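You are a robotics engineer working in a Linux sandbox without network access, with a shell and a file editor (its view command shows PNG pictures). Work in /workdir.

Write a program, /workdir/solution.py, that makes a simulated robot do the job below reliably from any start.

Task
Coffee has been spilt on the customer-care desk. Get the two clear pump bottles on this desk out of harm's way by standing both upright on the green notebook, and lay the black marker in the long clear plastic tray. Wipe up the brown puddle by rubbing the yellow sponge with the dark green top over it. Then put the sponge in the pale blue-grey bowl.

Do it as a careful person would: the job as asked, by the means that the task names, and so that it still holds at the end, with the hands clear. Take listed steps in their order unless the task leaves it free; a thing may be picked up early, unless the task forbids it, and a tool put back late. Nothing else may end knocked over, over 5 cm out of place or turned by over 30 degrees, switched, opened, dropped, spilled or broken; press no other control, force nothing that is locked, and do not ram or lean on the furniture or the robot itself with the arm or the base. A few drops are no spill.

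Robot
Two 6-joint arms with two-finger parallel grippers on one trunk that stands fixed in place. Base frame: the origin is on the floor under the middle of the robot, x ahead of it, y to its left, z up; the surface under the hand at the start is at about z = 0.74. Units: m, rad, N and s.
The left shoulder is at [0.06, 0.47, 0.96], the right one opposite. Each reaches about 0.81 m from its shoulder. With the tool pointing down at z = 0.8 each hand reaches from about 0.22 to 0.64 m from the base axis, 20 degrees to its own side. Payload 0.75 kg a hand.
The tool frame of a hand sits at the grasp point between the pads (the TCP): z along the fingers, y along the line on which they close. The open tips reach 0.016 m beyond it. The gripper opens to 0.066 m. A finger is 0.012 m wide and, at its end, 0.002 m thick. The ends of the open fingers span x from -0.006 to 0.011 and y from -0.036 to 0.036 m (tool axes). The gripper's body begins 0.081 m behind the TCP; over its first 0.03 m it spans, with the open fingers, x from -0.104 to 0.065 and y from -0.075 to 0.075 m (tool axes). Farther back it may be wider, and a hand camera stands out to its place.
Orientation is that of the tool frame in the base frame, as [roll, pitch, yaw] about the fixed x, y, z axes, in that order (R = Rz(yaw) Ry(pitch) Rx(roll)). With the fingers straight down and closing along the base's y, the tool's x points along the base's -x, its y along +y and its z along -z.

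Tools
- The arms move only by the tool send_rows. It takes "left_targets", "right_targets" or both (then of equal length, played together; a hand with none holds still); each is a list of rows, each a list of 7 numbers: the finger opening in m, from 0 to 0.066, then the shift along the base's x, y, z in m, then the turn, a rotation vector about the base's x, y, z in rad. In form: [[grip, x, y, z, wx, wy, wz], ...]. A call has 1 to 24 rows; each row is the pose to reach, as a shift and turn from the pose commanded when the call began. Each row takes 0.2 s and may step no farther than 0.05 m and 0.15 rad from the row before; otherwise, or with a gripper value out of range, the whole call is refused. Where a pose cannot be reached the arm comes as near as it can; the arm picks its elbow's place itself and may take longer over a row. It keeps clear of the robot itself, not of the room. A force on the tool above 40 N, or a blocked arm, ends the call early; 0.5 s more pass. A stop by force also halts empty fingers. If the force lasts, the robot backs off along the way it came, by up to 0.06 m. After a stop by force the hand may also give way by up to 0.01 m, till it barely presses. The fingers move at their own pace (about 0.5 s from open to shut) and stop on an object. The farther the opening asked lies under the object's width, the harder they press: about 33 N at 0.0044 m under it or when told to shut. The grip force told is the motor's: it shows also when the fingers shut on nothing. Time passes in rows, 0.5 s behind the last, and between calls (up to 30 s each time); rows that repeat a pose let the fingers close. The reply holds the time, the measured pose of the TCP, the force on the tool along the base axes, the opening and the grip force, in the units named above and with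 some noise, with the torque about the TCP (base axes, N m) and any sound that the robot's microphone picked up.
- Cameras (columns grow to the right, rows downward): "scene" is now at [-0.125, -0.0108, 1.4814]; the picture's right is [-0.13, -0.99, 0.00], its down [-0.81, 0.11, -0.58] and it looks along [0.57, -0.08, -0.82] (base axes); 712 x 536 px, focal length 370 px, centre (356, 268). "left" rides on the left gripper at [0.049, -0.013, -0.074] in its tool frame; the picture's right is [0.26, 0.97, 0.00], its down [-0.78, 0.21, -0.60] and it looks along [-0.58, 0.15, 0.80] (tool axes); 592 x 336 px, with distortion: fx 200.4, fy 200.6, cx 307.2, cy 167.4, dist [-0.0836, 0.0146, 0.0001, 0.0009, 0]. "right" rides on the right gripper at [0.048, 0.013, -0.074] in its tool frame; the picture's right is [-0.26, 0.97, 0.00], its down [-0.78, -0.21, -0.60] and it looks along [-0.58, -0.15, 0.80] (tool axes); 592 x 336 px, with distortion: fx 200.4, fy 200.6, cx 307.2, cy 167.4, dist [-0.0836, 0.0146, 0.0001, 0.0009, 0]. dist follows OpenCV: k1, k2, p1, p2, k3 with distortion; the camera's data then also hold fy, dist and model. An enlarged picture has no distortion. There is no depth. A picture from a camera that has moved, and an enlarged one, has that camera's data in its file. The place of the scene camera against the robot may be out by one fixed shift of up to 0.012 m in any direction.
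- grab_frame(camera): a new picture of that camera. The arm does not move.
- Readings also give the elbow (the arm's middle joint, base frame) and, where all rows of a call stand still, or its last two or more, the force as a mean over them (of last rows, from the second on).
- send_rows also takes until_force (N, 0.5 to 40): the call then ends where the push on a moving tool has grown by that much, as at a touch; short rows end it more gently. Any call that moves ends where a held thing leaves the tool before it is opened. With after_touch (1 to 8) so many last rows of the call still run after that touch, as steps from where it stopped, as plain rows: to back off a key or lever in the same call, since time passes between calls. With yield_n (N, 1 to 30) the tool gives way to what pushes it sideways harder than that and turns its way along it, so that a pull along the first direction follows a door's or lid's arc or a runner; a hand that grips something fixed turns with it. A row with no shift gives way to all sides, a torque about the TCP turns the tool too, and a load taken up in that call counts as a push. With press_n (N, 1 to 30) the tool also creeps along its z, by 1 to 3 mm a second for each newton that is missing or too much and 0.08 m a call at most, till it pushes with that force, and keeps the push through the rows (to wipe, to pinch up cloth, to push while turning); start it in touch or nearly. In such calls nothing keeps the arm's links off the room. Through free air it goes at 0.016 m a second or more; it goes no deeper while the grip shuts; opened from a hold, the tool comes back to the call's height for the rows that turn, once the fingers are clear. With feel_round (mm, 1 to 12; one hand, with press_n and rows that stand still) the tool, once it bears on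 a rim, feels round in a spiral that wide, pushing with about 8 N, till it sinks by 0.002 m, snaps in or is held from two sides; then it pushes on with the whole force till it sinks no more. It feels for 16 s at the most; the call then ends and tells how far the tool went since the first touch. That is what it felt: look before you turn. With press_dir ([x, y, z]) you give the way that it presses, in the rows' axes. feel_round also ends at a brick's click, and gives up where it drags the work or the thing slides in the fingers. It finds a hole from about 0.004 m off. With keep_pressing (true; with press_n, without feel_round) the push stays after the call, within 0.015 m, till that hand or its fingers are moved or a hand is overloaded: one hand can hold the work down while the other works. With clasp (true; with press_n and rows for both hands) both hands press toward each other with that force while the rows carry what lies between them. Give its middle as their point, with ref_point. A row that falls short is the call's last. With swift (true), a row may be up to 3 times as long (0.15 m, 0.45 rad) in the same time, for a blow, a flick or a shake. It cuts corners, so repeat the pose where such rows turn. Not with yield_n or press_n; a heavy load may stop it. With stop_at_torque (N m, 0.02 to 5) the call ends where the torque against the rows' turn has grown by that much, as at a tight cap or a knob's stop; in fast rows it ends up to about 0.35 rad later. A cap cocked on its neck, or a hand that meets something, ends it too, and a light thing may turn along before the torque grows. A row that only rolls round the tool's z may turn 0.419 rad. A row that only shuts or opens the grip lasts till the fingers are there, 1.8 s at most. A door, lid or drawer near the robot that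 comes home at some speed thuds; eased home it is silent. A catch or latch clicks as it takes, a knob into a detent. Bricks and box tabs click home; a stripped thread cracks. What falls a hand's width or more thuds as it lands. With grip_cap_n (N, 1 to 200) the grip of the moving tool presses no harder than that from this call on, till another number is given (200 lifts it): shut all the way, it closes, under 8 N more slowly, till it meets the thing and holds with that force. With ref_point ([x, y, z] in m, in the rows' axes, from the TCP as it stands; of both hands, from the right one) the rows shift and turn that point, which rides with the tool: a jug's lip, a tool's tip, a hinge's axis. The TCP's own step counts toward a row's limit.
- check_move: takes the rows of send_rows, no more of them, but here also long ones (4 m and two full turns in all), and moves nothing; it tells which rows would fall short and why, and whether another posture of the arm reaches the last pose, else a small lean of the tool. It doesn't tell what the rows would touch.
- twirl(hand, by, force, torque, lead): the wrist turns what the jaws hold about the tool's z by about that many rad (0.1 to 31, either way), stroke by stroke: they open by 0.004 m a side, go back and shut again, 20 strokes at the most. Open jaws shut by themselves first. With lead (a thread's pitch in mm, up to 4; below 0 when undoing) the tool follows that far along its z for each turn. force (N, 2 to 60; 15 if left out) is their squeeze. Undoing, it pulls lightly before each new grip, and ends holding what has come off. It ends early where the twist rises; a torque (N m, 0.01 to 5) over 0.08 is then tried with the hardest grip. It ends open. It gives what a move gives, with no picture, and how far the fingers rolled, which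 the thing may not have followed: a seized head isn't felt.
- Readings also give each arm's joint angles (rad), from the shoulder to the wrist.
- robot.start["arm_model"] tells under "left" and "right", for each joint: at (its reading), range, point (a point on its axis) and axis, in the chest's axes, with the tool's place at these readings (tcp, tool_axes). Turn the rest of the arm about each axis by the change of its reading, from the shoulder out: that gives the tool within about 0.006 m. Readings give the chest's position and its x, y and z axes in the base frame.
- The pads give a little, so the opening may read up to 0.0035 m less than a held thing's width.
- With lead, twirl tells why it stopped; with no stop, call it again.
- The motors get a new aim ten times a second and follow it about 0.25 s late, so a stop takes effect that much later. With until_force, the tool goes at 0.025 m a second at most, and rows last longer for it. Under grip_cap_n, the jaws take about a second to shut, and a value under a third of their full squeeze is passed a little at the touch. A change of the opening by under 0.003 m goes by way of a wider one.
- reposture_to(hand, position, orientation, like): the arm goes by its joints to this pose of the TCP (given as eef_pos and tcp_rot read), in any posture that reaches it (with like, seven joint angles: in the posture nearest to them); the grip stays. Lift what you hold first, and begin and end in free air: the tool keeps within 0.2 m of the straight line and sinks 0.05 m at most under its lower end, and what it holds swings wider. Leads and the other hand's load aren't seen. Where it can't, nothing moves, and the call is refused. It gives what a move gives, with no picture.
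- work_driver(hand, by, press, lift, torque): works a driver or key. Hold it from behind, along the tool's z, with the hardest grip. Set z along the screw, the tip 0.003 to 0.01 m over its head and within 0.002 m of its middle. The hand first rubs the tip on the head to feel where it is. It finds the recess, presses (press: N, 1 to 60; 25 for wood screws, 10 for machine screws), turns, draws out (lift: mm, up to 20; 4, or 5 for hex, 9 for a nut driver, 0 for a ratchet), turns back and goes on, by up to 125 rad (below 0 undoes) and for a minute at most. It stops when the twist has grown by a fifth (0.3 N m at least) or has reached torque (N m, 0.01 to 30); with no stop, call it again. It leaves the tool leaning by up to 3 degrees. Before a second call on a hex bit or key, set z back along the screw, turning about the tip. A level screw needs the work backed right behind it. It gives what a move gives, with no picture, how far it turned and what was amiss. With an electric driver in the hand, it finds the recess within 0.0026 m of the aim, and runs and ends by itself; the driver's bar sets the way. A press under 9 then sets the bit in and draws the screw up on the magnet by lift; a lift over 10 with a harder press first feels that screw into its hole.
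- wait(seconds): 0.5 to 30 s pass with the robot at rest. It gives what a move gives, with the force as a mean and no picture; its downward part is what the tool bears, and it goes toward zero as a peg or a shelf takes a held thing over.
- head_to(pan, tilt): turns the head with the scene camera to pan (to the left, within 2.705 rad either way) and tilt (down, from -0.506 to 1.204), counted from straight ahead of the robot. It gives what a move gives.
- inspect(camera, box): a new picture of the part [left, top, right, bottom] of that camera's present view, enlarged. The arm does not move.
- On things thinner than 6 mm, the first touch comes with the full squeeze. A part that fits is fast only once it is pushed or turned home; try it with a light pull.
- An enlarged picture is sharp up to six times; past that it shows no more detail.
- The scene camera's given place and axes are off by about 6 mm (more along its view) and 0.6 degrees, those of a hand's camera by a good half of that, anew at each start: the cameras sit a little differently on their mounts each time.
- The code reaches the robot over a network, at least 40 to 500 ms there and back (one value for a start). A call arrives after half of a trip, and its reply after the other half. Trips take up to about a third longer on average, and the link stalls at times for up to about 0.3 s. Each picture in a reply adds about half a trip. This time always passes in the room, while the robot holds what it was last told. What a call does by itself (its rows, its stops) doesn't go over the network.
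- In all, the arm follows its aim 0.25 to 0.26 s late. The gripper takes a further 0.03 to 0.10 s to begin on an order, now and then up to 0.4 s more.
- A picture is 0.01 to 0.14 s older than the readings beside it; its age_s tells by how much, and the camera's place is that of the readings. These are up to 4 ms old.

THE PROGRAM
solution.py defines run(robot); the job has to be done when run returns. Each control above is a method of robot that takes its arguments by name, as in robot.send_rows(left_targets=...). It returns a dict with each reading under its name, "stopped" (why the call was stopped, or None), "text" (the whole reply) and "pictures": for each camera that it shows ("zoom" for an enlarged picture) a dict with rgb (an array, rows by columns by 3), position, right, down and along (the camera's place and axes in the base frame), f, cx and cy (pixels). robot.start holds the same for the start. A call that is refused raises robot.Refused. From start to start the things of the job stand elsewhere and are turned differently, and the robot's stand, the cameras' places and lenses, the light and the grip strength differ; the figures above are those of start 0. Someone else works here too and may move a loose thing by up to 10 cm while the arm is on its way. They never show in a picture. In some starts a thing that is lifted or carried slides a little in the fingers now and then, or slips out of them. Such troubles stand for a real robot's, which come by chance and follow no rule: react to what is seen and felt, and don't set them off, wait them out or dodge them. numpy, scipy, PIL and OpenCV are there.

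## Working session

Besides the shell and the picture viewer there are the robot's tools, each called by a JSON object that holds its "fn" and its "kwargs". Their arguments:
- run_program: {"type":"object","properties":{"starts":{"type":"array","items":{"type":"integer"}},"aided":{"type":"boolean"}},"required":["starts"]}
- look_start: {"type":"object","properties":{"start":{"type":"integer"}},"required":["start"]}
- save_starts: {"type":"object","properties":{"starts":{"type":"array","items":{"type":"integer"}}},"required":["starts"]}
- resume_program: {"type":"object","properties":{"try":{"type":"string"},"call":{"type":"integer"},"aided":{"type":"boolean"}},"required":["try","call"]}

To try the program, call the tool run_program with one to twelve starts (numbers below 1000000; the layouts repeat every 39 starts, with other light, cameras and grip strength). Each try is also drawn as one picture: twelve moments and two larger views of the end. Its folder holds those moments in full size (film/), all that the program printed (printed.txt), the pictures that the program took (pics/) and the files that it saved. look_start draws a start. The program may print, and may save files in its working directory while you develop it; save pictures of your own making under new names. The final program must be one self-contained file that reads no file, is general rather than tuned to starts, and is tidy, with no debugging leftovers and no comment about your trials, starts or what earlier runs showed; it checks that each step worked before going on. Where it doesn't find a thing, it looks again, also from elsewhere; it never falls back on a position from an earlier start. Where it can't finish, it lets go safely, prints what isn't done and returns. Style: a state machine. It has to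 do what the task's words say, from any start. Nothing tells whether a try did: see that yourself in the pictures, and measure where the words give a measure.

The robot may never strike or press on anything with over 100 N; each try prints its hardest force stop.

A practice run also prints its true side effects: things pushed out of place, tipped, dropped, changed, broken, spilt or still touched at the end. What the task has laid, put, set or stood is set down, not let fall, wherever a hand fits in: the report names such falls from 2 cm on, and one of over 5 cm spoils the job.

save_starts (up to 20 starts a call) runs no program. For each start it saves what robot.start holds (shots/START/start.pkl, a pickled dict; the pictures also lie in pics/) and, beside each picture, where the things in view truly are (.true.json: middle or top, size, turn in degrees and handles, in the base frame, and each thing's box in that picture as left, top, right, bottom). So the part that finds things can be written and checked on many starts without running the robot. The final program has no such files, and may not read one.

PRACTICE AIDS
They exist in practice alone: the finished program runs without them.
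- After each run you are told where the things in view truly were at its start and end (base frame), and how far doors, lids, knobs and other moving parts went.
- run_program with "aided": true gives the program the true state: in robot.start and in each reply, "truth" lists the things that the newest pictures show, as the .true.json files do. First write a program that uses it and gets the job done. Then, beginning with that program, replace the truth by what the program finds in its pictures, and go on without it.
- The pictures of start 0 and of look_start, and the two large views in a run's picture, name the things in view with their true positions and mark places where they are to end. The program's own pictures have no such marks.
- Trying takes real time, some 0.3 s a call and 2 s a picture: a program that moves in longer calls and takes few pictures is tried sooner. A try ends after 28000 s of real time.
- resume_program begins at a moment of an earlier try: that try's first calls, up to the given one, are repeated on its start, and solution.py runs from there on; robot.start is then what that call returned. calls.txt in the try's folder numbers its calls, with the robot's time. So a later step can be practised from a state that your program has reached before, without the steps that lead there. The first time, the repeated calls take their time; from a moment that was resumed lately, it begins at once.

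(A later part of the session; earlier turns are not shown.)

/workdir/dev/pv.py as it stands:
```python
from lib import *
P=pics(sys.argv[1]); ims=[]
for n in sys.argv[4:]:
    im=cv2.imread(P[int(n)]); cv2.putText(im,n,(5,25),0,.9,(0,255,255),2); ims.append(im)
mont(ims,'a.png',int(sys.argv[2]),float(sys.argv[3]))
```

{"fn": "run_program", "kwargs": {"starts": [1000,1001,1002,1003,1004,1005,1006,1007,1008,1009,1010,1011]}}

```text
start 1000: the program ran to its end; ended at 348 s after 179 calls; force stops 0; side effects: none; picture: runs/041_start1000/film.png
truly, at the start (base frame, m): front sanitizer bottle middle [0.554, 0.021, 0.835], turned 177.0 degrees; notebook middle [0.331, 0.202, 0.746], turned -58.0 degrees; back sanitizer bottle middle [0.565, -0.065, 0.831], turned 23.0 degrees; marker middle [0.48, -0.233, 0.749], turned -180.0 degrees; acrylic pen tray top [0.402, -0.33, 0.743], turned 180.0 degrees; sponge middle [0.278, -0.011, 0.756]; plastic bowl middle [0.34, -0.16, 0.768], turned 180.0 degrees; back sanitizer bottle pump middle [0.569, -0.063, 0.942], slid to -0.0 (shut 0.0, open 0.013); front sanitizer bottle pump middle [0.557, 0.024, 0.95], slid to -0.0 (shut 0.0, open 0.013); marker cap middle [0.479, -0.281, 0.75], turned -180.0 degrees; acrylic pen tray middle [0.402, -0.33, 0.764], turned 180.0 degrees; tick key middle [0.632, -0.27, 0.758], slid to 0.0 (shut 0.0, open 0.003); control key middle [0.591, -0.334, 0.754], slid to 0.0 (shut 0.0, open 0.003); tab key middle [0.625, -0.289, 0.757], slid to 0.0 (shut 0.0, open 0.003); caps key middle [0.616, -0.306, 0.756], slid to 0.0 (shut 0.0, open 0.003); escape key middle [0.644, -0.252, 0.759], slid to 0.0 (shut 0.0, open 0.003)
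truly, at the end (base frame, m): front sanitizer bottle middle [0.358, 0.235, 0.848], turned -178.0 degrees; notebook middle [0.331, 0.202, 0.746], turned -58.0 degrees; back sanitizer bottle middle [0.286, 0.167, 0.844], turned 55.0 degrees; marker middle [0.409, -0.337, 0.753], turned 92.0 degrees; acrylic pen tray top [0.402, -0.334, 0.743], turned -179.0 degrees; sponge middle [0.342, -0.161, 0.76]; plastic bowl middle [0.342, -0.161, 0.768], turned -180.0 degrees; front sanitizer bottle pump middle [0.36, 0.238, 0.963], slid to -0.0 (shut 0.0, open 0.013); back sanitizer bottle pump middle [0.289, 0.171, 0.955], slid to -0.0 (shut 0.0, open 0.013); marker cap middle [0.361, -0.338, 0.754], turned 92.0 degrees; acrylic pen tray middle [0.402, -0.334, 0.764], turned -179.0 degrees; ticket card middle [0.57, 0.42, 0.74], turned -87.0 degrees; mug middle [0.59, 0.73, 0.787], turned 20.0 degrees
truly, parts that move: back sanitizer bottle pump slides from 0 (shut) to 13 (open) mm: -0 at the start, -0 to -0 on the way, -0 at the end; front sanitizer bottle pump slides from 0 (shut) to 13 (open) mm: -0 at the start, -0 to -0 on the way, -0 at the end; tick key slides from 0 (shut) to 3 (open) mm: 0 at the start, 0 to 0 on the way, 0 at the end; control key slides from 0 (shut) to 3 (open) mm: 0 at the start, 0 to 0 on the way, 0 at the end; tab key slides from 0 (shut) to 3 (open) mm: 0 at the start, 0 to 0 on the way, 0 at the end; caps key slides from 0 (shut) to 3 (open) mm: 0 at the start, 0 to 0 on the way, 0 at the end; escape key slides from 0 (shut) to 3 (open) mm: 0 at the start, 0 to 0 on the way, 0 at the end; one key slides from 0 (shut) to 3 (open) mm: 0 at the start, 0 to 0 on the way, 0 at the end
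The job is done.

start 1001: the program ran to its end; ended at 357 s after 185 calls; force stops 0; side effects: none; picture: runs/041_start1001/film.png
truly, at the start (base frame, m): front sanitizer bottle middle [0.54, 0.081, 0.835], turned 63.0 degrees; notebook middle [0.402, 0.33, 0.746], turned -164.0 degrees; back sanitizer bottle middle [0.63, 0.054, 0.831], turned -74.0 degrees; marker middle [0.48, -0.183, 0.749], turned -180.0 degrees; acrylic pen tray top [0.402, -0.28, 0.743], turned 180.0 degrees; sponge middle [0.31, 0.092, 0.756]; plastic bowl middle [0.356, -0.106, 0.768], turned -12.0 degrees; front sanitizer bottle pump middle [0.541, 0.077, 0.95], slid to -0.0 (shut 0.0, open 0.013); acrylic pen tray middle [0.402, -0.28, 0.764], turned 180.0 degrees; marker cap middle [0.479, -0.231, 0.75], turned -180.0 degrees; back sanitizer bottle pump middle [0.631, 0.05, 0.942], slid to -0.0 (shut 0.0, open 0.013); extension card middle [0.56, 0.31, 0.74], turned -94.0 degrees; control key middle [0.591, -0.284, 0.754], slid to 0.0 (shut 0.0, open 0.003); tick key middle [0.632, -0.22, 0.758], slid to 0.0 (shut 0.0, open 0.003); tab key middle [0.625, -0.239, 0.757], slid to 0.0 (shut 0.0, open 0.003); caps key middle [0.616, -0.256, 0.756], slid to 0.0 (shut 0.0, open 0.003)
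truly, at the end (base frame, m): front sanitizer bottle middle [0.387, 0.277, 0.848], turned 72.0 degrees; notebook middle [0.402, 0.33, 0.746], turned -164.0 degrees; back sanitizer bottle middle [0.407, 0.392, 0.844], turned -51.0 degrees; marker middle [0.409, -0.284, 0.753], turned 94.0 degrees; acrylic pen tray top [0.401, -0.283, 0.743], turned -178.0 degrees; sponge middle [0.351, -0.131, 0.762]; plastic bowl middle [0.352, -0.125, 0.768], turned -13.0 degrees; back sanitizer bottle pump middle [0.41, 0.389, 0.955], slid to -0.0 (shut 0.0, open 0.013); front sanitizer bottle pump middle [0.389, 0.273, 0.963], slid to -0.0 (shut 0.0, open 0.013); marker cap middle [0.362, -0.286, 0.754], turned 94.0 degrees; acrylic pen tray middle [0.401, -0.283, 0.764], turned -178.0 degrees; ticket card middle [0.57, 0.47, 0.74], turned -87.0 degrees
truly, parts that move: front sanitizer bottle pump slides from 0 (shut) to 13 (open) mm: -0 at the start, -0 to -0 on the way, -0 at the end; back sanitizer bottle pump slides from 0 (shut) to 13 (open) mm: -0 at the start, -0 to -0 on the way, -0 at the end; control key slides from 0 (shut) to 3 (open) mm: 0 at the start, 0 to 0 on the way, 0 at the end; tick key slides from 0 (shut) to 3 (open) mm: 0 at the start, 0 to 0 on the way, 0 at the end; tab key slides from 0 (shut) to 3 (open) mm: 0 at the start, 0 to 0 on the way, 0 at the end; caps key slides from 0 (shut) to 3 (open) mm: 0 at the start, 0 to 0 on the way, 0 at the end; escape key slides from 0 (shut) to 3 (open) mm: 0 at the start, 0 to 0 on the way, 0 at the end; one key slides from 0 (shut) to 3 (open) mm: 0 at the start, 0 to 0 on the way, 0 at the end
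The job is done.

start 1002: the program ran to its end; ended at 553 s after 272 calls; force stops 0; side effects: bowl tipped; bowl on the floor; bowl was pushed out of place; picture: runs/041_start1002/film.png
truly, at the start (base frame, m): front sanitizer bottle middle [0.564, 0.069, 0.835], turned 179.0 degrees; notebook middle [0.353, 0.266, 0.746], turned 177.0 degrees; back sanitizer bottle middle [0.61, -0.05, 0.831], turned 81.0 degrees; marker middle [0.53, -0.233, 0.749], turned -180.0 degrees; acrylic pen tray top [0.452, -0.33, 0.743], turned 180.0 degrees; sponge middle [0.339, 0.007, 0.756]; plastic bowl middle [0.384, -0.172, 0.768], turned 105.0 degrees; front sanitizer bottle pump middle [0.567, 0.072, 0.95], slid to -0.0 (shut 0.0, open 0.013); back sanitizer bottle pump middle [0.61, -0.046, 0.942], slid to -0.0 (shut 0.0, open 0.013); acrylic pen tray middle [0.452, -0.33, 0.764], turned 180.0 degrees; marker cap middle [0.529, -0.281, 0.75], turned -180.0 degrees; extension card middle [0.61, 0.26, 0.74], turned -94.0 degrees; control key middle [0.641, -0.334, 0.754], slid to 0.0 (shut 0.0, open 0.003); caps key middle [0.666, -0.306, 0.756], slid to 0.0 (shut 0.0, open 0.003); shift key middle [0.659, -0.324, 0.755], slid to 0.0 (shut 0.0, open 0.003); tab key middle [0.675, -0.289, 0.757], slid to 0.0 (shut 0.0, open 0.003)
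truly, at the end (base frame, m): front sanitizer bottle middle [0.356, 0.31, 0.848], turned -171.0 degrees; notebook middle [0.353, 0.266, 0.746], turned 177.0 degrees; back sanitizer bottle middle [0.334, 0.223, 0.844], turned 112.0 degrees; marker middle [0.465, -0.355, 0.753], turned 100.0 degrees; acrylic pen tray top [0.451, -0.355, 0.743], turned -169.0 degrees; sponge middle [0.325, -0.305, 0.756]; plastic bowl middle [0.204, -0.299, 0.028], turned 122.0 degrees; front sanitizer bottle pump middle [0.359, 0.313, 0.963], slid to -0.0 (shut 0.0, open 0.013); back sanitizer bottle pump middle [0.332, 0.227, 0.955], slid to -0.0 (shut 0.0, open 0.013); marker cap middle [0.418, -0.363, 0.754], turned 100.0 degrees; acrylic pen tray middle [0.451, -0.355, 0.764], turned -169.0 degrees
truly, parts that move: front sanitizer bottle pump slides from 0 (shut) to 13 (open) mm: -0 at the start, -0 to -0 on the way, -0 at the end; back sanitizer bottle pump slides from 0 (shut) to 13 (open) mm: -0 at the start, -0 to -0 on the way, -0 at the end; control key slides from 0 (shut) to 3 (open) mm: 0 at the start, 0 to 0 on the way, 0 at the end; caps key slides from 0 (shut) to 3 (open) mm: 0 at the start, 0 to 0 on the way, 0 at the end; shift key slides from 0 (shut) to 3 (open) mm: 0 at the start, 0 to 0 on the way, 0 at the end; tab key slides from 0 (shut) to 3 (open) mm: 0 at the start, 0 to 0 on the way, 0 at the end; tick key slides from 0 (shut) to 3 (open) mm: 0 at the start, 0 to 0 on the way, 0 at the end; escape key slides from 0 (shut) to 3 (open) mm: 0 at the start, 0 to 0 on the way, 0 at the end
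Setback in survey: not to be seen: bowl
Setback in survey: not to be seen: bowl
Setback in survey: not to be seen: bowl
Setback in survey: not to be seen: bowl
Not done: putting the sponge in the bowl

start 1003: the program ran to its end; ended at 338 s after 178 calls; force stops 0; side effects: none; picture: runs/041_start1003/film.png
truly, at the start (base frame, m): front sanitizer bottle middle [0.484, -0.028, 0.835], turned -77.0 degrees; notebook middle [0.328, 0.139, 0.746], turned -1.0 degrees; back sanitizer bottle middle [0.622, -0.067, 0.831], turned -6.0 degrees; marker middle [0.43, -0.333, 0.749], turned -180.0 degrees; acrylic pen tray top [0.353, -0.43, 0.743], turned -180.0 degrees; sponge middle [0.267, -0.071, 0.756]; plastic bowl middle [0.29, -0.26, 0.768], turned -180.0 degrees; front sanitizer bottle pump middle [0.48, -0.026, 0.95], slid to -0.0 (shut 0.0, open 0.013); marker cap middle [0.429, -0.38, 0.75], turned -180.0 degrees; back sanitizer bottle pump middle [0.626, -0.067, 0.942], slid to -0.0 (shut 0.0, open 0.013); acrylic pen tray middle [0.353, -0.43, 0.764], turned -180.0 degrees; extension card middle [0.51, 0.16, 0.74], turned -94.0 degrees; tick key middle [0.582, -0.37, 0.758], slid to 0.0 (shut 0.0, open 0.003); escape key middle [0.594, -0.352, 0.759], slid to 0.0 (shut 0.0, open 0.003); tab key middle [0.575, -0.388, 0.757], slid to 0.0 (shut 0.0, open 0.003); caps key middle [0.566, -0.406, 0.756], slid to 0.0 (shut 0.0, open 0.003)
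truly, at the end (base frame, m): front sanitizer bottle middle [0.322, 0.18, 0.848], turned -75.0 degrees; notebook middle [0.328, 0.139, 0.746], turned -1.0 degrees; back sanitizer bottle middle [0.344, 0.083, 0.844], turned 21.0 degrees; marker middle [0.357, -0.429, 0.753], turned 94.0 degrees; acrylic pen tray top [0.353, -0.428, 0.743], turned -178.0 degrees; sponge middle [0.285, -0.259, 0.76]; plastic bowl middle [0.285, -0.258, 0.768], turned -180.0 degrees; acrylic pen tray middle [0.353, -0.428, 0.764], turned -178.0 degrees; marker cap middle [0.309, -0.432, 0.754], turned 94.0 degrees; front sanitizer bottle pump middle [0.318, 0.183, 0.963], slid to -0.0 (shut 0.0, open 0.013); mug middle [0.54, 0.63, 0.787], turned 20.0 degrees; control key middle [0.541, -0.434, 0.754], slid to 0.0 (shut 0.0, open 0.003); function key middle [0.561, -0.448, 0.754], slid to 0.0 (shut 0.0, open 0.003); shift key middle [0.56, -0.424, 0.755], slid to 0.0 (shut 0.0, open 0.003); alt key middle [0.58, -0.461, 0.754], slid to 0.0 (shut 0.0, open 0.003); caps key middle [0.566, -0.406, 0.756], slid to 0.0 (shut 0.0, open 0.003)
truly, parts that move: front sanitizer bottle pump slides from 0 (shut) to 13 (open) mm: -0 at the start, -0 to -0 on the way, -0 at the end; back sanitizer bottle pump slides from 0 (shut) to 13 (open) mm: -0 at the start, -0 to -0 on the way, -0 at the end; tick key slides from 0 (shut) to 3 (open) mm: 0 at the start, 0 to 0 on the way, 0 at the end; escape key slides from 0 (shut) to 3 (open) mm: 0 at the start, 0 to 0 on the way, 0 at the end; tab key slides from 0 (shut) to 3 (open) mm: 0 at the start, 0 to 0 on the way, 0 at the end; caps key slides from 0 (shut) to 3 (open) mm: 0 at the start, 0 to 0 on the way, 0 at the end; control key slides from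 0 (shut) to 3 (open) mm: 0 at the start, 0 to 0 on the way, 0 at the end; function key slides from 0 (shut) to 3 (open) mm: 0 at the start, 0 to 0 on the way, 0 at the end
The job is done.

start 1004: the program ran to its end; ended at 394 s after 175 calls; force stops 0; side effects: none; picture: runs/041_start1004/film.png
truly, at the start (base frame, m): front sanitizer bottle middle [0.365, 0.398, 0.835], turned 164.0 degrees; notebook middle [0.202, 0.321, 0.746], turned -35.0 degrees; back sanitizer bottle middle [0.574, 0.409, 0.831], turned -80.0 degrees; marker middle [0.539, 0.139, 0.749], turned -135.0 degrees; acrylic pen tray top [0.554, 0.016, 0.743], turned -135.0 degrees; sponge middle [0.269, 0.184, 0.756]; plastic bowl middle [0.399, 0.093, 0.768], turned -68.0 degrees; front sanitizer bottle pump middle [0.369, 0.4, 0.95], slid to -0.0 (shut 0.0, open 0.013); back sanitizer bottle pump middle [0.575, 0.405, 0.942], slid to -0.0 (shut 0.0, open 0.013); acrylic pen tray middle [0.554, 0.016, 0.764], turned -135.0 degrees; extension card middle [0.247, 0.545, 0.74], turned -49.0 degrees; marker cap middle [0.572, 0.105, 0.75], turned -135.0 degrees
truly, at the end (base frame, m): front sanitizer bottle middle [0.223, 0.282, 0.848], turned 129.0 degrees; notebook middle [0.202, 0.321, 0.746], turned -35.0 degrees; back sanitizer bottle middle [0.23, 0.363, 0.844], turned -103.0 degrees; marker middle [0.556, -0.005, 0.755], turned 32.0 degrees; sponge middle [0.399, 0.093, 0.761]; plastic bowl middle [0.397, 0.095, 0.768], turned -71.0 degrees; back sanitizer bottle pump middle [0.23, 0.359, 0.955], slid to -0.0 (shut 0.0, open 0.013); front sanitizer bottle pump middle [0.227, 0.282, 0.963], slid to -0.0 (shut 0.0, open 0.013); extension card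 middle [0.247, 0.545, 0.74], turned -49.0 degrees; pencil middle [0.227, 0.735, 0.743], turned -135.0 degrees; pencil middle [0.255, 0.757, 0.743], turned -137.0 degrees; pencil middle [0.283, 0.779, 0.743], turned -140.0 degrees
truly, parts that move: front sanitizer bottle pump slides from 0 (shut) to 13 (open) mm: -0 at the start, -0 to -0 on the way, -0 at the end; back sanitizer bottle pump slides from 0 (shut) to 13 (open) mm: -0 at the start, -0 to -0 on the way, -0 at the end; escape key slides from 0 (shut) to 3 (open) mm: 0 at the start, 0 to 0 on the way, 0 at the end; tick key slides from 0 (shut) to 3 (open) mm: 0 at the start, 0 to 0 on the way, 0 at the end; one key slides from 0 (shut) to 3 (open) mm: 0 at the start, 0 to 0 on the way, 0 at the end; function one key slides from 0 (shut) to 3 (open) mm: 0 at the start, 0 to 0 on the way, 0 at the end; tab key slides from 0 (shut) to 3 (open) mm: 0 at the start, 0 to 0 on the way, 0 at the end; caps key slides from 0 (shut) to 3 (open) mm: 0 at the start, 0 to 0 on the way, 0 at the end
The job is done.

start 1005: the program ran to its end; ended at 415 s after 192 calls; force stops 0; side effects: none; picture: runs/041_start1005/film.png
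truly, at the start (base frame, m): front sanitizer bottle middle [0.593, -0.008, 0.835], turned 93.0 degrees; notebook middle [0.432, 0.178, 0.746], turned -66.0 degrees; back sanitizer bottle middle [0.67, -0.133, 0.831], turned 125.0 degrees; marker middle [0.53, -0.283, 0.749], turned -180.0 degrees; acrylic pen tray top [0.452, -0.38, 0.743], turned 180.0 degrees; sponge middle [0.305, -0.048, 0.756]; plastic bowl middle [0.39, -0.21, 0.768], turned 180.0 degrees; acrylic pen tray middle [0.452, -0.38, 0.764], turned 180.0 degrees; marker cap middle [0.529, -0.331, 0.75], turned -180.0 degrees; back sanitizer bottle pump middle [0.667, -0.13, 0.942], slid to -0.0 (shut 0.0, open 0.013); control key middle [0.641, -0.384, 0.754], slid to 0.0 (shut 0.0, open 0.003); shift key middle [0.659, -0.374, 0.755], slid to 0.0 (shut 0.0, open 0.003); caps key middle [0.666, -0.356, 0.756], slid to 0.0 (shut 0.0, open 0.003); function key middle [0.661, -0.398, 0.754], slid to 0.0 (shut 0.0, open 0.003); tab key middle [0.675, -0.339, 0.757], slid to 0.0 (shut 0.0, open 0.003); tick key middle [0.682, -0.32, 0.758], slid to 0.0 (shut 0.0, open 0.003)
truly, at the end (base frame, m): front sanitizer bottle middle [0.472, 0.205, 0.848], turned 103.0 degrees; notebook middle [0.432, 0.178, 0.746], turned -66.0 degrees; back sanitizer bottle middle [0.394, 0.154, 0.844], turned 159.0 degrees; marker middle [0.458, -0.376, 0.753], turned 91.0 degrees; acrylic pen tray top [0.452, -0.376, 0.743], turned 179.0 degrees; sponge middle [0.388, -0.208, 0.76]; plastic bowl middle [0.387, -0.208, 0.768], turned 177.0 degrees; marker cap middle [0.411, -0.375, 0.754], turned 91.0 degrees; front sanitizer bottle pump middle [0.476, 0.203, 0.963], slid to -0.0 (shut 0.0, open 0.013); acrylic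 pen tray middle [0.452, -0.376, 0.764], turned 179.0 degrees; back sanitizer bottle pump middle [0.39, 0.155, 0.955], slid to -0.0 (shut 0.0, open 0.013)
truly, parts that move: back sanitizer bottle pump slides from 0 (shut) to 13 (open) mm: -0 at the start, -0 to -0 on the way, -0 at the end; control key slides from 0 (shut) to 3 (open) mm: 0 at the start, 0 to 0 on the way, 0 at the end; shift key slides from 0 (shut) to 3 (open) mm: 0 at the start, 0 to 0 on the way, 0 at the end; caps key slides from 0 (shut) to 3 (open) mm: 0 at the start, 0 to 0 on the way, 0 at the end; function key slides from 0 (shut) to 3 (open) mm: 0 at the start, 0 to 0 on the way, 0 at the end; tab key slides from 0 (shut) to 3 (open) mm: 0 at the start, 0 to 0 on the way, 0 at the end; tick key slides from 0 (shut) to 3 (open) mm: 0 at the start, 0 to 0 on the way, 0 at the end; front sanitizer bottle pump slides from 0 (shut) to 13 (open) mm: -0 at the start, -0 to -0 on the way, -0 at the end
The job is done.

start 1006: the program ran to its end; ended at 438 s after 201 calls; force stops 0; side effects: none; picture: runs/041_start1006/film.png
truly, at the start (base frame, m): front sanitizer bottle middle [0.532, 0.01, 0.835], turned 81.0 degrees; notebook middle [0.386, 0.201, 0.746], turned 160.0 degrees; back sanitizer bottle middle [0.558, -0.143, 0.831], turned 124.0 degrees; marker middle [0.48, -0.283, 0.749], turned -180.0 degrees; acrylic pen tray top [0.402, -0.38, 0.743], turned 180.0 degrees; sponge middle [0.282, 0.005, 0.756]; plastic bowl middle [0.335, -0.197, 0.768], turned 154.0 degrees; front sanitizer bottle pump middle [0.534, 0.006, 0.95], slid to -0.0 (shut 0.0, open 0.013); back sanitizer bottle pump middle [0.555, -0.14, 0.942], slid to -0.0 (shut 0.0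, open 0.013); acrylic pen tray middle [0.402, -0.38, 0.764], turned 180.0 degrees; marker cap middle [0.479, -0.331, 0.75], turned -180.0 degrees; extension card middle [0.56, 0.21, 0.74], turned -94.0 degrees; tick key middle [0.632, -0.32, 0.758], slid to 0.0 (shut 0.0, open 0.003); control key middle [0.591, -0.384, 0.754], slid to 0.0 (shut 0.0, open 0.003); tab key middle [0.625, -0.339, 0.757], slid to 0.0 (shut 0.0, open 0.003); escape key middle [0.644, -0.302, 0.759], slid to 0.0 (shut 0.0, open 0.003)
truly, at the end (base frame, m): front sanitizer bottle middle [0.402, 0.246, 0.848], turned 92.0 degrees; notebook middle [0.386, 0.201, 0.746], turned 160.0 degrees; back sanitizer bottle middle [0.358, 0.146, 0.844], turned 155.0 degrees; marker middle [0.408, -0.38, 0.753], turned 100.0 degrees; acrylic pen tray top [0.402, -0.381, 0.743], turned -179.0 degrees; sponge middle [0.335, -0.199, 0.761]; plastic bowl middle [0.334, -0.198, 0.768], turned 150.0 degrees; front sanitizer bottle pump middle [0.405, 0.243, 0.963], slid to -0.0 (shut 0.0, open 0.013); marker cap middle [0.361, -0.388, 0.754], turned 100.0 degrees; acrylic pen tray middle [0.402, -0.381, 0.764], turned -179.0 degrees; back sanitizer bottle pump middle [0.354, 0.147, 0.955], slid to -0.0 (shut 0.0, open 0.013); mug middle [0.59, 0.68, 0.787], turned 20.0 degrees; control key middle [0.591, -0.384, 0.754], slid to 0.0 (shut 0.0, open 0.003); ticket card middle [0.57, 0.37, 0.74], turned -87.0 degrees; function key middle [0.611, -0.398, 0.754], slid to 0.0 (shut 0.0, open 0.003)
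truly, parts that move: front sanitizer bottle pump slides from 0 (shut) to 13 (open) mm: -0 at the start, -0 to -0 on the way, -0 at the end; back sanitizer bottle pump slides from 0 (shut) to 13 (open) mm: -0 at the start, -0 to -0 on the way, -0 at the end; tick key slides from 0 (shut) to 3 (open) mm: 0 at the start, 0 to 0 on the way, 0 at the end; control key slides from 0 (shut) to 3 (open) mm: 0 at the start, 0 to 0 on the way, 0 at the end; tab key slides from 0 (shut) to 3 (open) mm: 0 at the start, 0 to 0 on the way, 0 at the end; escape key slides from 0 (shut) to 3 (open) mm: 0 at the start, 0 to 0 on the way, 0 at the end; caps key slides from 0 (shut) to 3 (open) mm: 0 at the start, 0 to 0 on the way, 0 at the end; function key slides from 0 (shut) to 3 (open) mm: 0 at the start, 0 to 0 on the way, 0 at the end
The job is done.

start 1007: the program ran to its end; ended at 369 s after 180 calls; force stops 0; side effects: none; picture: runs/041_start1007/film.png
truly, at the start (base frame, m): front sanitizer bottle middle [0.531, 0.08, 0.835], turned -86.0 degrees; notebook middle [0.322, 0.269, 0.746], turned 149.0 degrees; back sanitizer bottle middle [0.555, -0.026, 0.831], turned 129.0 degrees; marker middle [0.48, -0.233, 0.749], turned -180.0 degrees; acrylic pen tray top [0.402, -0.33, 0.743], turned 180.0 degrees; sponge middle [0.291, 0.024, 0.756]; plastic bowl middle [0.346, -0.152, 0.768], turned 87.0 degrees; front sanitizer bottle pump middle [0.528, 0.083, 0.95], slid to -0.0 (shut 0.0, open 0.013); back sanitizer bottle pump middle [0.552, -0.023, 0.942], slid to -0.0 (shut 0.0, open 0.013); acrylic pen tray middle [0.402, -0.33, 0.764], turned 180.0 degrees; marker cap middle [0.479, -0.281, 0.75], turned -180.0 degrees; control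 key middle [0.591, -0.334, 0.754], slid to 0.0 (shut 0.0, open 0.003); tick key middle [0.632, -0.27, 0.758], slid to 0.0 (shut 0.0, open 0.003); tab key middle [0.625, -0.289, 0.757], slid to 0.0 (shut 0.0, open 0.003); caps key middle [0.616, -0.306, 0.756], slid to 0.0 (shut 0.0, open 0.003); escape key middle [0.644, -0.252, 0.759], slid to 0.0 (shut 0.0, open 0.003)
truly, at the end (base frame, m): front sanitizer bottle middle [0.35, 0.304, 0.848], turned -75.0 degrees; notebook middle [0.322, 0.269, 0.746], turned 149.0 degrees; back sanitizer bottle middle [0.276, 0.232, 0.844], turned 160.0 degrees; marker middle [0.405, -0.336, 0.753], turned 95.0 degrees; acrylic pen tray top [0.401, -0.336, 0.743], turned -177.0 degrees; sponge middle [0.35, -0.154, 0.761]; plastic bowl middle [0.346, -0.152, 0.768], turned 87.0 degrees; front sanitizer bottle pump middle [0.346, 0.307, 0.963], slid to -0.0 (shut 0.0, open 0.013); back sanitizer bottle pump middle [0.272, 0.233, 0.955], slid to -0.0 (shut 0.0, open 0.013); marker cap middle [0.358, -0.339, 0.754], turned 95.0 degrees; acrylic pen tray middle [0.401, -0.336, 0.764], turned -177.0 degrees; ticket card middle [0.57, 0.42, 0.74], turned -87.0 degrees; mug middle [0.59, 0.73, 0.787], turned 20.0 degrees
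truly, parts that move: front sanitizer bottle pump slides from 0 (shut) to 13 (open) mm: -0 at the start, -0 to -0 on the way, -0 at the end; back sanitizer bottle pump slides from 0 (shut) to 13 (open) mm: -0 at the start, -0 to -0 on the way, -0 at the end; control key slides from 0 (shut) to 3 (open) mm: 0 at the start, 0 to 0 on the way, 0 at the end; tick key slides from 0 (shut) to 3 (open) mm: 0 at the start, 0 to 0 on the way, 0 at the end; tab key slides from 0 (shut) to 3 (open) mm: 0 at the start, 0 to 0 on the way, 0 at the end; caps key slides from 0 (shut) to 3 (open) mm: 0 at the start, 0 to 0 on the way, 0 at the end; escape key slides from 0 (shut) to 3 (open) mm: 0 at the start, 0 to 0 on the way, 0 at the end; one key slides from 0 (shut) to 3 (open) mm: 0 at the start, 0 to 0 on the way, 0 at the end
The job is done.

start 1008: the program ran to its end; ended at 339 s after 175 calls; force stops 0; side effects: none; picture: runs/041_start1008/film.png
truly, at the start (base frame, m): front sanitizer bottle middle [0.448, 0.023, 0.835], turned 127.0 degrees; notebook middle [0.348, 0.199, 0.746], turned 5.0 degrees; back sanitizer bottle middle [0.53, -0.097, 0.831], turned -93.0 degrees; marker middle [0.43, -0.283, 0.749], turned -180.0 degrees; acrylic pen tray top [0.352, -0.38, 0.743], turned 180.0 degrees; sponge middle [0.311, 0.011, 0.756]; plastic bowl middle [0.285, -0.229, 0.768], turned -38.0 degrees; front sanitizer bottle pump middle [0.452, 0.022, 0.95], slid to -0.0 (shut 0.0, open 0.013); back sanitizer bottle pump middle [0.53, -0.101, 0.942], slid to -0.0 (shut 0.0, open 0.013); marker cap middle [0.429, -0.33, 0.75], turned -180.0 degrees; acrylic pen tray middle [0.352, -0.38, 0.764], turned 180.0 degrees; control key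 middle [0.541, -0.384, 0.754], slid to 0.0 (shut 0.0, open 0.003); tick key middle [0.582, -0.32, 0.758], slid to 0.0 (shut 0.0, open 0.003); tab key middle [0.575, -0.339, 0.757], slid to 0.0 (shut 0.0, open 0.003); caps key middle [0.566, -0.356, 0.756], slid to 0.0 (shut 0.0, open 0.003); shift key middle [0.559, -0.374, 0.755], slid to 0.0 (shut 0.0, open 0.003)
truly, at the end (base frame, m): front sanitizer bottle middle [0.335, 0.245, 0.848], turned 137.0 degrees; notebook middle [0.348, 0.199, 0.746], turned 5.0 degrees; back sanitizer bottle middle [0.379, 0.136, 0.844], turned -65.0 degrees; marker middle [0.362, -0.38, 0.753], turned 89.0 degrees; acrylic pen tray top [0.352, -0.379, 0.743], turned 179.0 degrees; sponge middle [0.288, -0.232, 0.76]; plastic bowl middle [0.288, -0.233, 0.768], turned -38.0 degrees; front sanitizer bottle pump middle [0.34, 0.245, 0.963], slid to -0.0 (shut 0.0, open 0.013); acrylic pen tray middle [0.352, -0.379, 0.764], turned 179.0 degrees; marker cap middle [0.315, -0.378, 0.754], turned 89.0 degrees; mug middle [0.54, 0.68, 0.787], turned 20.0 degrees; back sanitizer bottle pump middle [0.381, 0.132, 0.955], slid to -0.0 (shut 0.0, open 0.013); control key middle [0.541, -0.384, 0.754], slid to 0.0 (shut 0.0, open 0.003); ticket card middle [0.52, 0.37, 0.74], turned -87.0 degrees; function key middle [0.561, -0.398, 0.754], slid to 0.0 (shut 0.0, open 0.003); shift key middle [0.559, -0.374, 0.755], slid to 0.0 (shut 0.0, open 0.003)
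truly, parts that move: front sanitizer bottle pump slides from 0 (shut) to 13 (open) mm: -0 at the start, -0 to -0 on the way, -0 at the end; back sanitizer bottle pump slides from 0 (shut) to 13 (open) mm: -0 at the start, -0 to -0 on the way, -0 at the end; control key slides from 0 (shut) to 3 (open) mm: 0 at the start, 0 to 0 on the way, 0 at the end; tick key slides from 0 (shut) to 3 (open) mm: 0 at the start, 0 to 0 on the way, 0 at the end; tab key slides from 0 (shut) to 3 (open) mm: 0 at the start, 0 to 0 on the way, 0 at the end; caps key slides from 0 (shut) to 3 (open) mm: 0 at the start, 0 to 0 on the way, 0 at the end; shift key slides from 0 (shut) to 3 (open) mm: 0 at the start, 0 to 0 on the way, 0 at the end; escape key slides from 0 (shut) to 3 (open) mm: 0 at the start, 0 to 0 on the way, 0 at the end
The job is done.

start 1009: the program ran to its end; ended at 365 s after 185 calls; force stops 0; side effects: none; picture: runs/041_start1009/film.png
truly, at the start (base frame, m): front sanitizer bottle middle [0.534, 0.122, 0.835], turned 17.0 degrees; notebook middle [0.35, 0.298, 0.746], turned -82.0 degrees; back sanitizer bottle middle [0.638, 0.092, 0.831], turned 32.0 degrees; marker middle [0.48, -0.183, 0.749], turned -180.0 degrees; acrylic pen tray top [0.402, -0.28, 0.743], turned 180.0 degrees; sponge middle [0.3, 0.068, 0.756]; plastic bowl middle [0.341, -0.125, 0.768], turned -64.0 degrees; front sanitizer bottle pump middle [0.532, 0.118, 0.95], slid to -0.0 (shut 0.0, open 0.013); back sanitizer bottle pump middle [0.641, 0.094, 0.942], slid to -0.0 (shut 0.0, open 0.013); acrylic pen tray middle [0.402, -0.28, 0.764], turned 180.0 degrees; marker cap middle [0.479, -0.231, 0.75], turned -180.0 degrees; extension card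 middle [0.56, 0.31, 0.74], turned -94.0 degrees; tick key middle [0.632, -0.22, 0.758], slid to 0.0 (shut 0.0, open 0.003); control key middle [0.591, -0.284, 0.754], slid to 0.0 (shut 0.0, open 0.003); tab key middle [0.625, -0.239, 0.757], slid to 0.0 (shut 0.0, open 0.003); escape key middle [0.644, -0.202, 0.759], slid to 0.0 (shut 0.0, open 0.003)
truly, at the end (base frame, m): front sanitizer bottle middle [0.394, 0.313, 0.848], turned 28.0 degrees; notebook middle [0.35, 0.298, 0.746], turned -82.0 degrees; back sanitizer bottle middle [0.303, 0.291, 0.844], turned 28.0 degrees; marker middle [0.415, -0.282, 0.753], turned 90.0 degrees; acrylic pen tray top [0.403, -0.281, 0.743], turned 180.0 degrees; sponge middle [0.336, -0.14, 0.763]; plastic bowl middle [0.331, -0.134, 0.768], turned -62.0 degrees; front sanitizer bottle pump middle [0.392, 0.309, 0.963], slid to -0.0 (shut 0.0, open 0.013); back sanitizer bottle pump middle [0.307, 0.294, 0.955], slid to -0.0 (shut 0.0, open 0.013); marker cap middle [0.368, -0.282, 0.754], turned 90.0 degrees; acrylic pen tray middle [0.403, -0.281, 0.764], turned 180.0 degrees; ticket card middle [0.57, 0.47, 0.74], turned -87.0 degrees
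truly, parts that move: front sanitizer bottle pump slides from 0 (shut) to 13 (open) mm: -0 at the start, -0 to -0 on the way, -0 at the end; back sanitizer bottle pump slides from 0 (shut) to 13 (open) mm: -0 at the start, -0 to -0 on the way, -0 at the end; tick key slides from 0 (shut) to 3 (open) mm: 0 at the start, 0 to 0 on the way, 0 at the end; control key slides from 0 (shut) to 3 (open) mm: 0 at the start, 0 to 0 on the way, 0 at the end; tab key slides from 0 (shut) to 3 (open) mm: 0 at the start, 0 to 0 on the way, 0 at the end; escape key slides from 0 (shut) to 3 (open) mm: 0 at the start, 0 to 0 on the way, 0 at the end; caps key slides from 0 (shut) to 3 (open) mm: 0 at the start, 0 to 0 on the way, 0 at the end; one key slides from 0 (shut) to 3 (open) mm: 0 at the start, 0 to 0 on the way, 0 at the end
The job is done.

start 1010: the program ran to its end; ended at 376 s after 181 calls; force stops 0; side effects: none; picture: runs/041_start1010/film.png
truly, at the start (base frame, m): front sanitizer bottle middle [0.57, -0.026, 0.835], turned 177.0 degrees; notebook middle [0.352, 0.175, 0.746], turned 169.0 degrees; back sanitizer bottle middle [0.622, -0.144, 0.831], turned 170.0 degrees; marker middle [0.53, -0.333, 0.749], turned -180.0 degrees; acrylic pen tray top [0.452, -0.43, 0.743], turned 180.0 degrees; sponge middle [0.333, -0.028, 0.756]; plastic bowl middle [0.381, -0.243, 0.768], turned 82.0 degrees; acrylic pen tray middle [0.452, -0.43, 0.764], turned 180.0 degrees; marker cap middle [0.529, -0.381, 0.75], turned -180.0 degrees; back sanitizer bottle pump middle [0.618, -0.144, 0.942], slid to -0.0 (shut 0.0, open 0.013); control key middle [0.641, -0.434, 0.754], slid to 0.0 (shut 0.0, open 0.003); shift key middle [0.659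, -0.424, 0.755], slid to 0.0 (shut 0.0, open 0.003); mug middle [0.64, 0.63, 0.787], turned 20.0 degrees; caps key middle [0.666, -0.406, 0.756], slid to 0.0 (shut 0.0, open 0.003); tab key middle [0.675, -0.389, 0.757], slid to 0.0 (shut 0.0, open 0.003); function key middle [0.661, -0.448, 0.754], slid to 0.0 (shut 0.0, open 0.003)
truly, at the end (base frame, m): front sanitizer bottle middle [0.375, 0.213, 0.848], turned -178.0 degrees; notebook middle [0.352, 0.175, 0.746], turned 169.0 degrees; back sanitizer bottle middle [0.331, 0.134, 0.844], turned -144.0 degrees; marker middle [0.467, -0.436, 0.753], turned 90.0 degrees; acrylic pen tray top [0.453, -0.434, 0.743], turned 179.0 degrees; sponge middle [0.379, -0.235, 0.761]; plastic bowl middle [0.38, -0.24, 0.768], turned 83.0 degrees; front sanitizer bottle pump middle [0.377, 0.216, 0.963], slid to -0.0 (shut 0.0, open 0.013); marker cap middle [0.42, -0.435, 0.754], turned 90.0 degrees; acrylic pen tray middle [0.453, -0.434, 0.764], turned 179.0 degrees; back sanitizer bottle pump middle [0.328, 0.132, 0.955], slid to -0.0 (shut 0.0, open 0.013); mug middle [0.64, 0.63, 0.787], turned 20.0 degrees
truly, parts that move: back sanitizer bottle pump slides from 0 (shut) to 13 (open) mm: -0 at the start, -0 to -0 on the way, -0 at the end; control key slides from 0 (shut) to 3 (open) mm: 0 at the start, 0 to 0 on the way, 0 at the end; shift key slides from 0 (shut) to 3 (open) mm: 0 at the start, 0 to 0 on the way, 0 at the end; caps key slides from 0 (shut) to 3 (open) mm: 0 at the start, 0 to 0 on the way, 0 at the end; tab key slides from 0 (shut) to 3 (open) mm: 0 at the start, 0 to 0 on the way, 0 at the end; function key slides from 0 (shut) to 3 (open) mm: 0 at the start, 0 to 0 on the way, 0 at the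 end; tick key slides from 0 (shut) to 3 (open) mm: 0 at the start, 0 to 0 on the way, 0 at the end; front sanitizer bottle pump slides from 0 (shut) to 13 (open) mm: -0 at the start, -0 to -0 on the way, -0 at the end
The job is done.

start 1011: the program ran to its end; ended at 322 s after 176 calls; force stops 0; side effects: none; picture: runs/041_start1011/film.png
truly, at the start (base frame, m): front sanitizer bottle middle [0.547, 0.309, 0.835], turned 172.0 degrees; notebook middle [0.341, 0.455, 0.746], turned -121.0 degrees; back sanitizer bottle middle [0.644, 0.239, 0.831], turned 161.0 degrees; marker middle [0.48, 0.017, 0.749], turned -180.0 degrees; acrylic pen tray top [0.403, -0.08, 0.743], turned -180.0 degrees; sponge middle [0.281, 0.262, 0.756]; plastic bowl middle [0.34, 0.07, 0.768], turned 59.0 degrees; front sanitizer bottle pump middle [0.55, 0.312, 0.95], slid to -0.0 (shut 0.0, open 0.013); acrylic pen tray middle [0.403, -0.08, 0.764], turned -180.0 degrees; marker cap middle [0.479, -0.03, 0.75], turned -180.0 degrees; extension card middle [0.56, 0.51, 0.74], turned -94.0 degrees; back sanitizer bottle pump middle [0.64, 0.24, 0.942], slid to -0.0 (shut 0.0, open 0.013); ticket card middle [0.57, 0.67, 0.74], turned -87.0 degrees; control key middle [0.591, -0.084, 0.754], slid to 0.0 (shut 0.0, open 0.003); shift key middle [0.61, -0.074, 0.755], slid to 0.0 (shut 0.0, open 0.003); caps key middle [0.616, -0.056, 0.756], slid to 0.0 (shut 0.0, open 0.003)
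truly, at the end (base frame, m): front sanitizer bottle middle [0.393, 0.452, 0.848], turned -170.0 degrees; notebook middle [0.341, 0.455, 0.746], turned -121.0 degrees; back sanitizer bottle middle [0.294, 0.477, 0.844], turned -178.0 degrees; marker middle [0.387, -0.09, 0.753], turned 87.0 degrees; acrylic pen tray top [0.404, -0.088, 0.743], turned 180.0 degrees; sponge middle [0.338, 0.067, 0.76]; plastic bowl middle [0.338, 0.068, 0.768], turned 60.0 degrees; back sanitizer bottle pump middle [0.29, 0.477, 0.955], slid to -0.0 (shut 0.0, open 0.013); front sanitizer bottle pump middle [0.395, 0.456, 0.963], slid to -0.0 (shut 0.0, open 0.013); chair left armrest middle [0.545, -0.604, 0.752], slid to 0.065 (shut 0.0, open 0.07); extension card middle [0.56, 0.51, 0.74], turned -94.0 degrees; ticket card middle [0.57, 0.67, 0.74], turned -87.0 degrees
truly, parts that move: front sanitizer bottle pump slides from 0 (shut) to 13 (open) mm: -0 at the start, -0 to -0 on the way, -0 at the end; back sanitizer bottle pump slides from 0 (shut) to 13 (open) mm: -0 at the start, -0 to -0 on the way, -0 at the end; control key slides from 0 (shut) to 3 (open) mm: 0 at the start, 0 to 0 on the way, 0 at the end; shift key slides from 0 (shut) to 3 (open) mm: 0 at the start, 0 to 0 on the way, 0 at the end; caps key slides from 0 (shut) to 3 (open) mm: 0 at the start, 0 to 0 on the way, 0 at the end; tab key slides from 0 (shut) to 3 (open) mm: 0 at the start, 0 to 0 on the way, 0 at the end; tick key slides from 0 (shut) to 3 (open) mm: 0 at the start, 0 to 0 on the way, 0 at the end; chair left armrest slides from 0 (shut) to 70 (open) mm: 65 at the start, 65 to 65 on the way, 65 at the end
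The job is done.
```

View /workdir/runs/041_start1002/film.png

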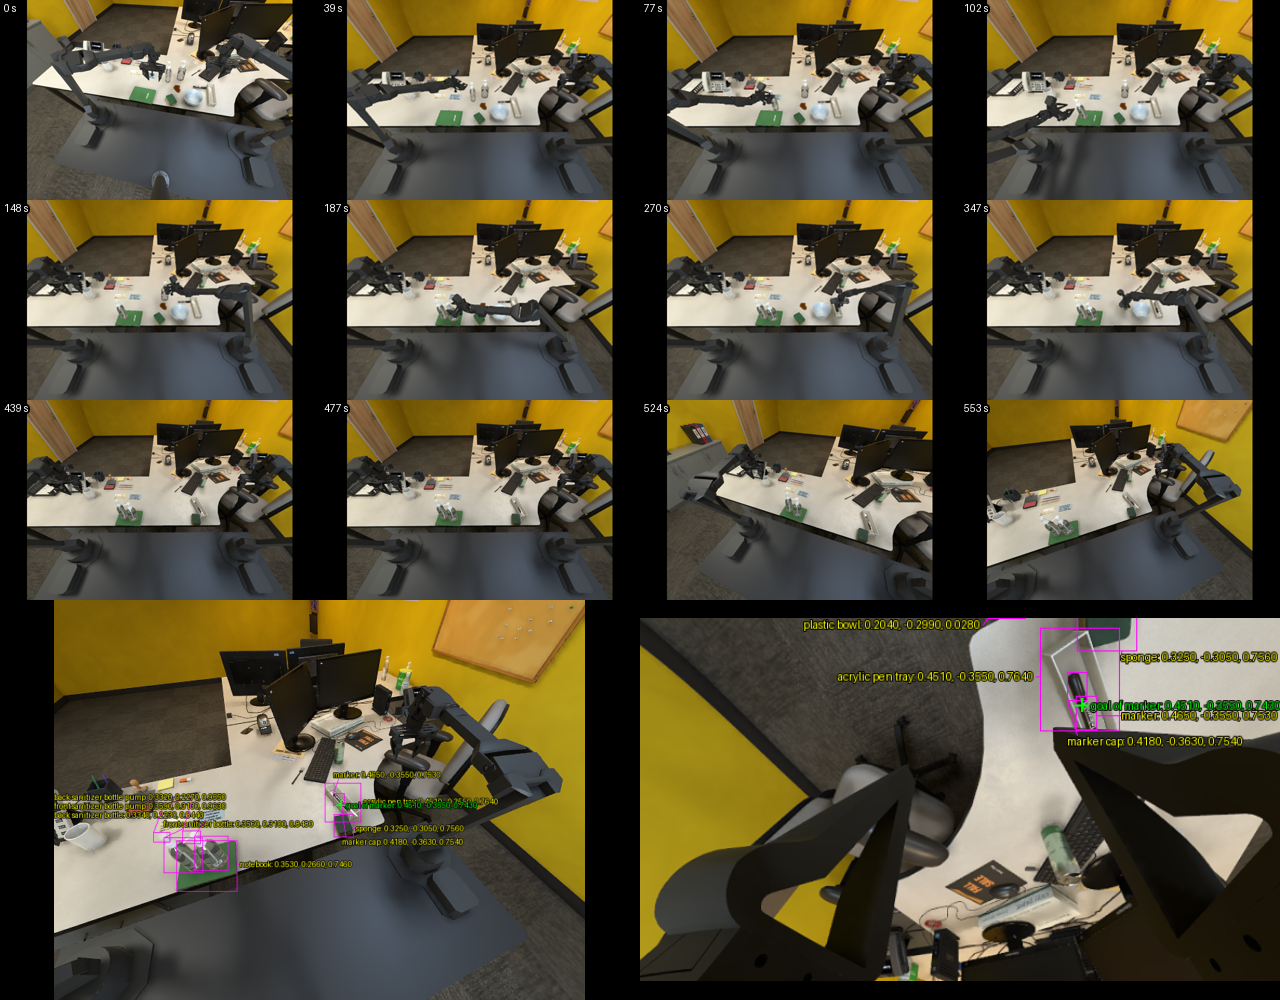

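```bash
cd /workdir/runs/041_start1002; ls; sed -n 120,190p calls.txt | cut -c1-110
```

```text
calls.txt
film
film.png
pics
printed.txt
solution.py
120 238.9 s send_rows
121 240.9 s send_rows
122 242.9 s send_rows
123 244.7 s send_rows
124 246.1 s send_rows
125 248.3 s send_rows
126 248.5 s inspect
127 255.4 s send_rows
128 256.4 s send_rows
129 256.7 s inspect
130 260.0 s send_rows
131 262.6 s send_rows
132 264.6 s send_rows
133 266.5 s send_rows
134 268.5 s send_rows
135 270.3 s send_rows
136 272.1 s send_rows
137 273.5 s send_rows
138 275.3 s send_rows
139 276.5 s send_rows
140 279.3 s send_rows
141 283.4 s send_rows
142 283.6 s inspect
143 284.1 s inspect
144 294.1 s send_rows
145 294.4 s inspect
146 295.0 s grab_frame
147 297.9 s send_rows
148 298.1 s grab_frame
149 300.4 s send_rows
150 300.7 s grab_frame
151 304.5 s send_rows
152 306.3 s send_rows
153 309.5 s send_rows
154 309.8 s grab_frame
155 315.6 s send_rows
156 316.6 s send_rows
157 320.1 s send_rows
158 322.3 s send_rows
159 326.5 s send_rows
160 329.5 s send_rows
161 331.5 s send_rows
162 333.5 s send_rows
163 335.3 s send_rows
164 340.9 s send_rows
165 346.5 s send_rows
166 349.9 s send_rows
167 352.3 s send_rows
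168 352.6 s inspect
169 357.1 s send_rows
170 357.4 s inspect
171 361.9 s send_rows
172 362.2 s inspect
173 362.8 s inspect
174 367.0 s send_rows
175 369.0 s send_rows
176 371.0 s send_rows
177 373.0 s send_rows
178 375.1 s send_rows
179 376.9 s send_rows
180 378.5 s send_rows
181 384.1 s send_rows
182 389.7 s send_rows
183 394.5 s send_rows
184 394.8 s grab_frame
185 397.2 s send_rows
186 401.3 s send_rows
187 401.6 s inspect
188 402.0 s inspect
189 408.2 s head_to
190 408.5 s grab_frame
```

```bash
cd /workdir/dev && python pv.py 041_start1002 3 0.7 145 154 168 170 172 173 184
```

```text
(no output)
```

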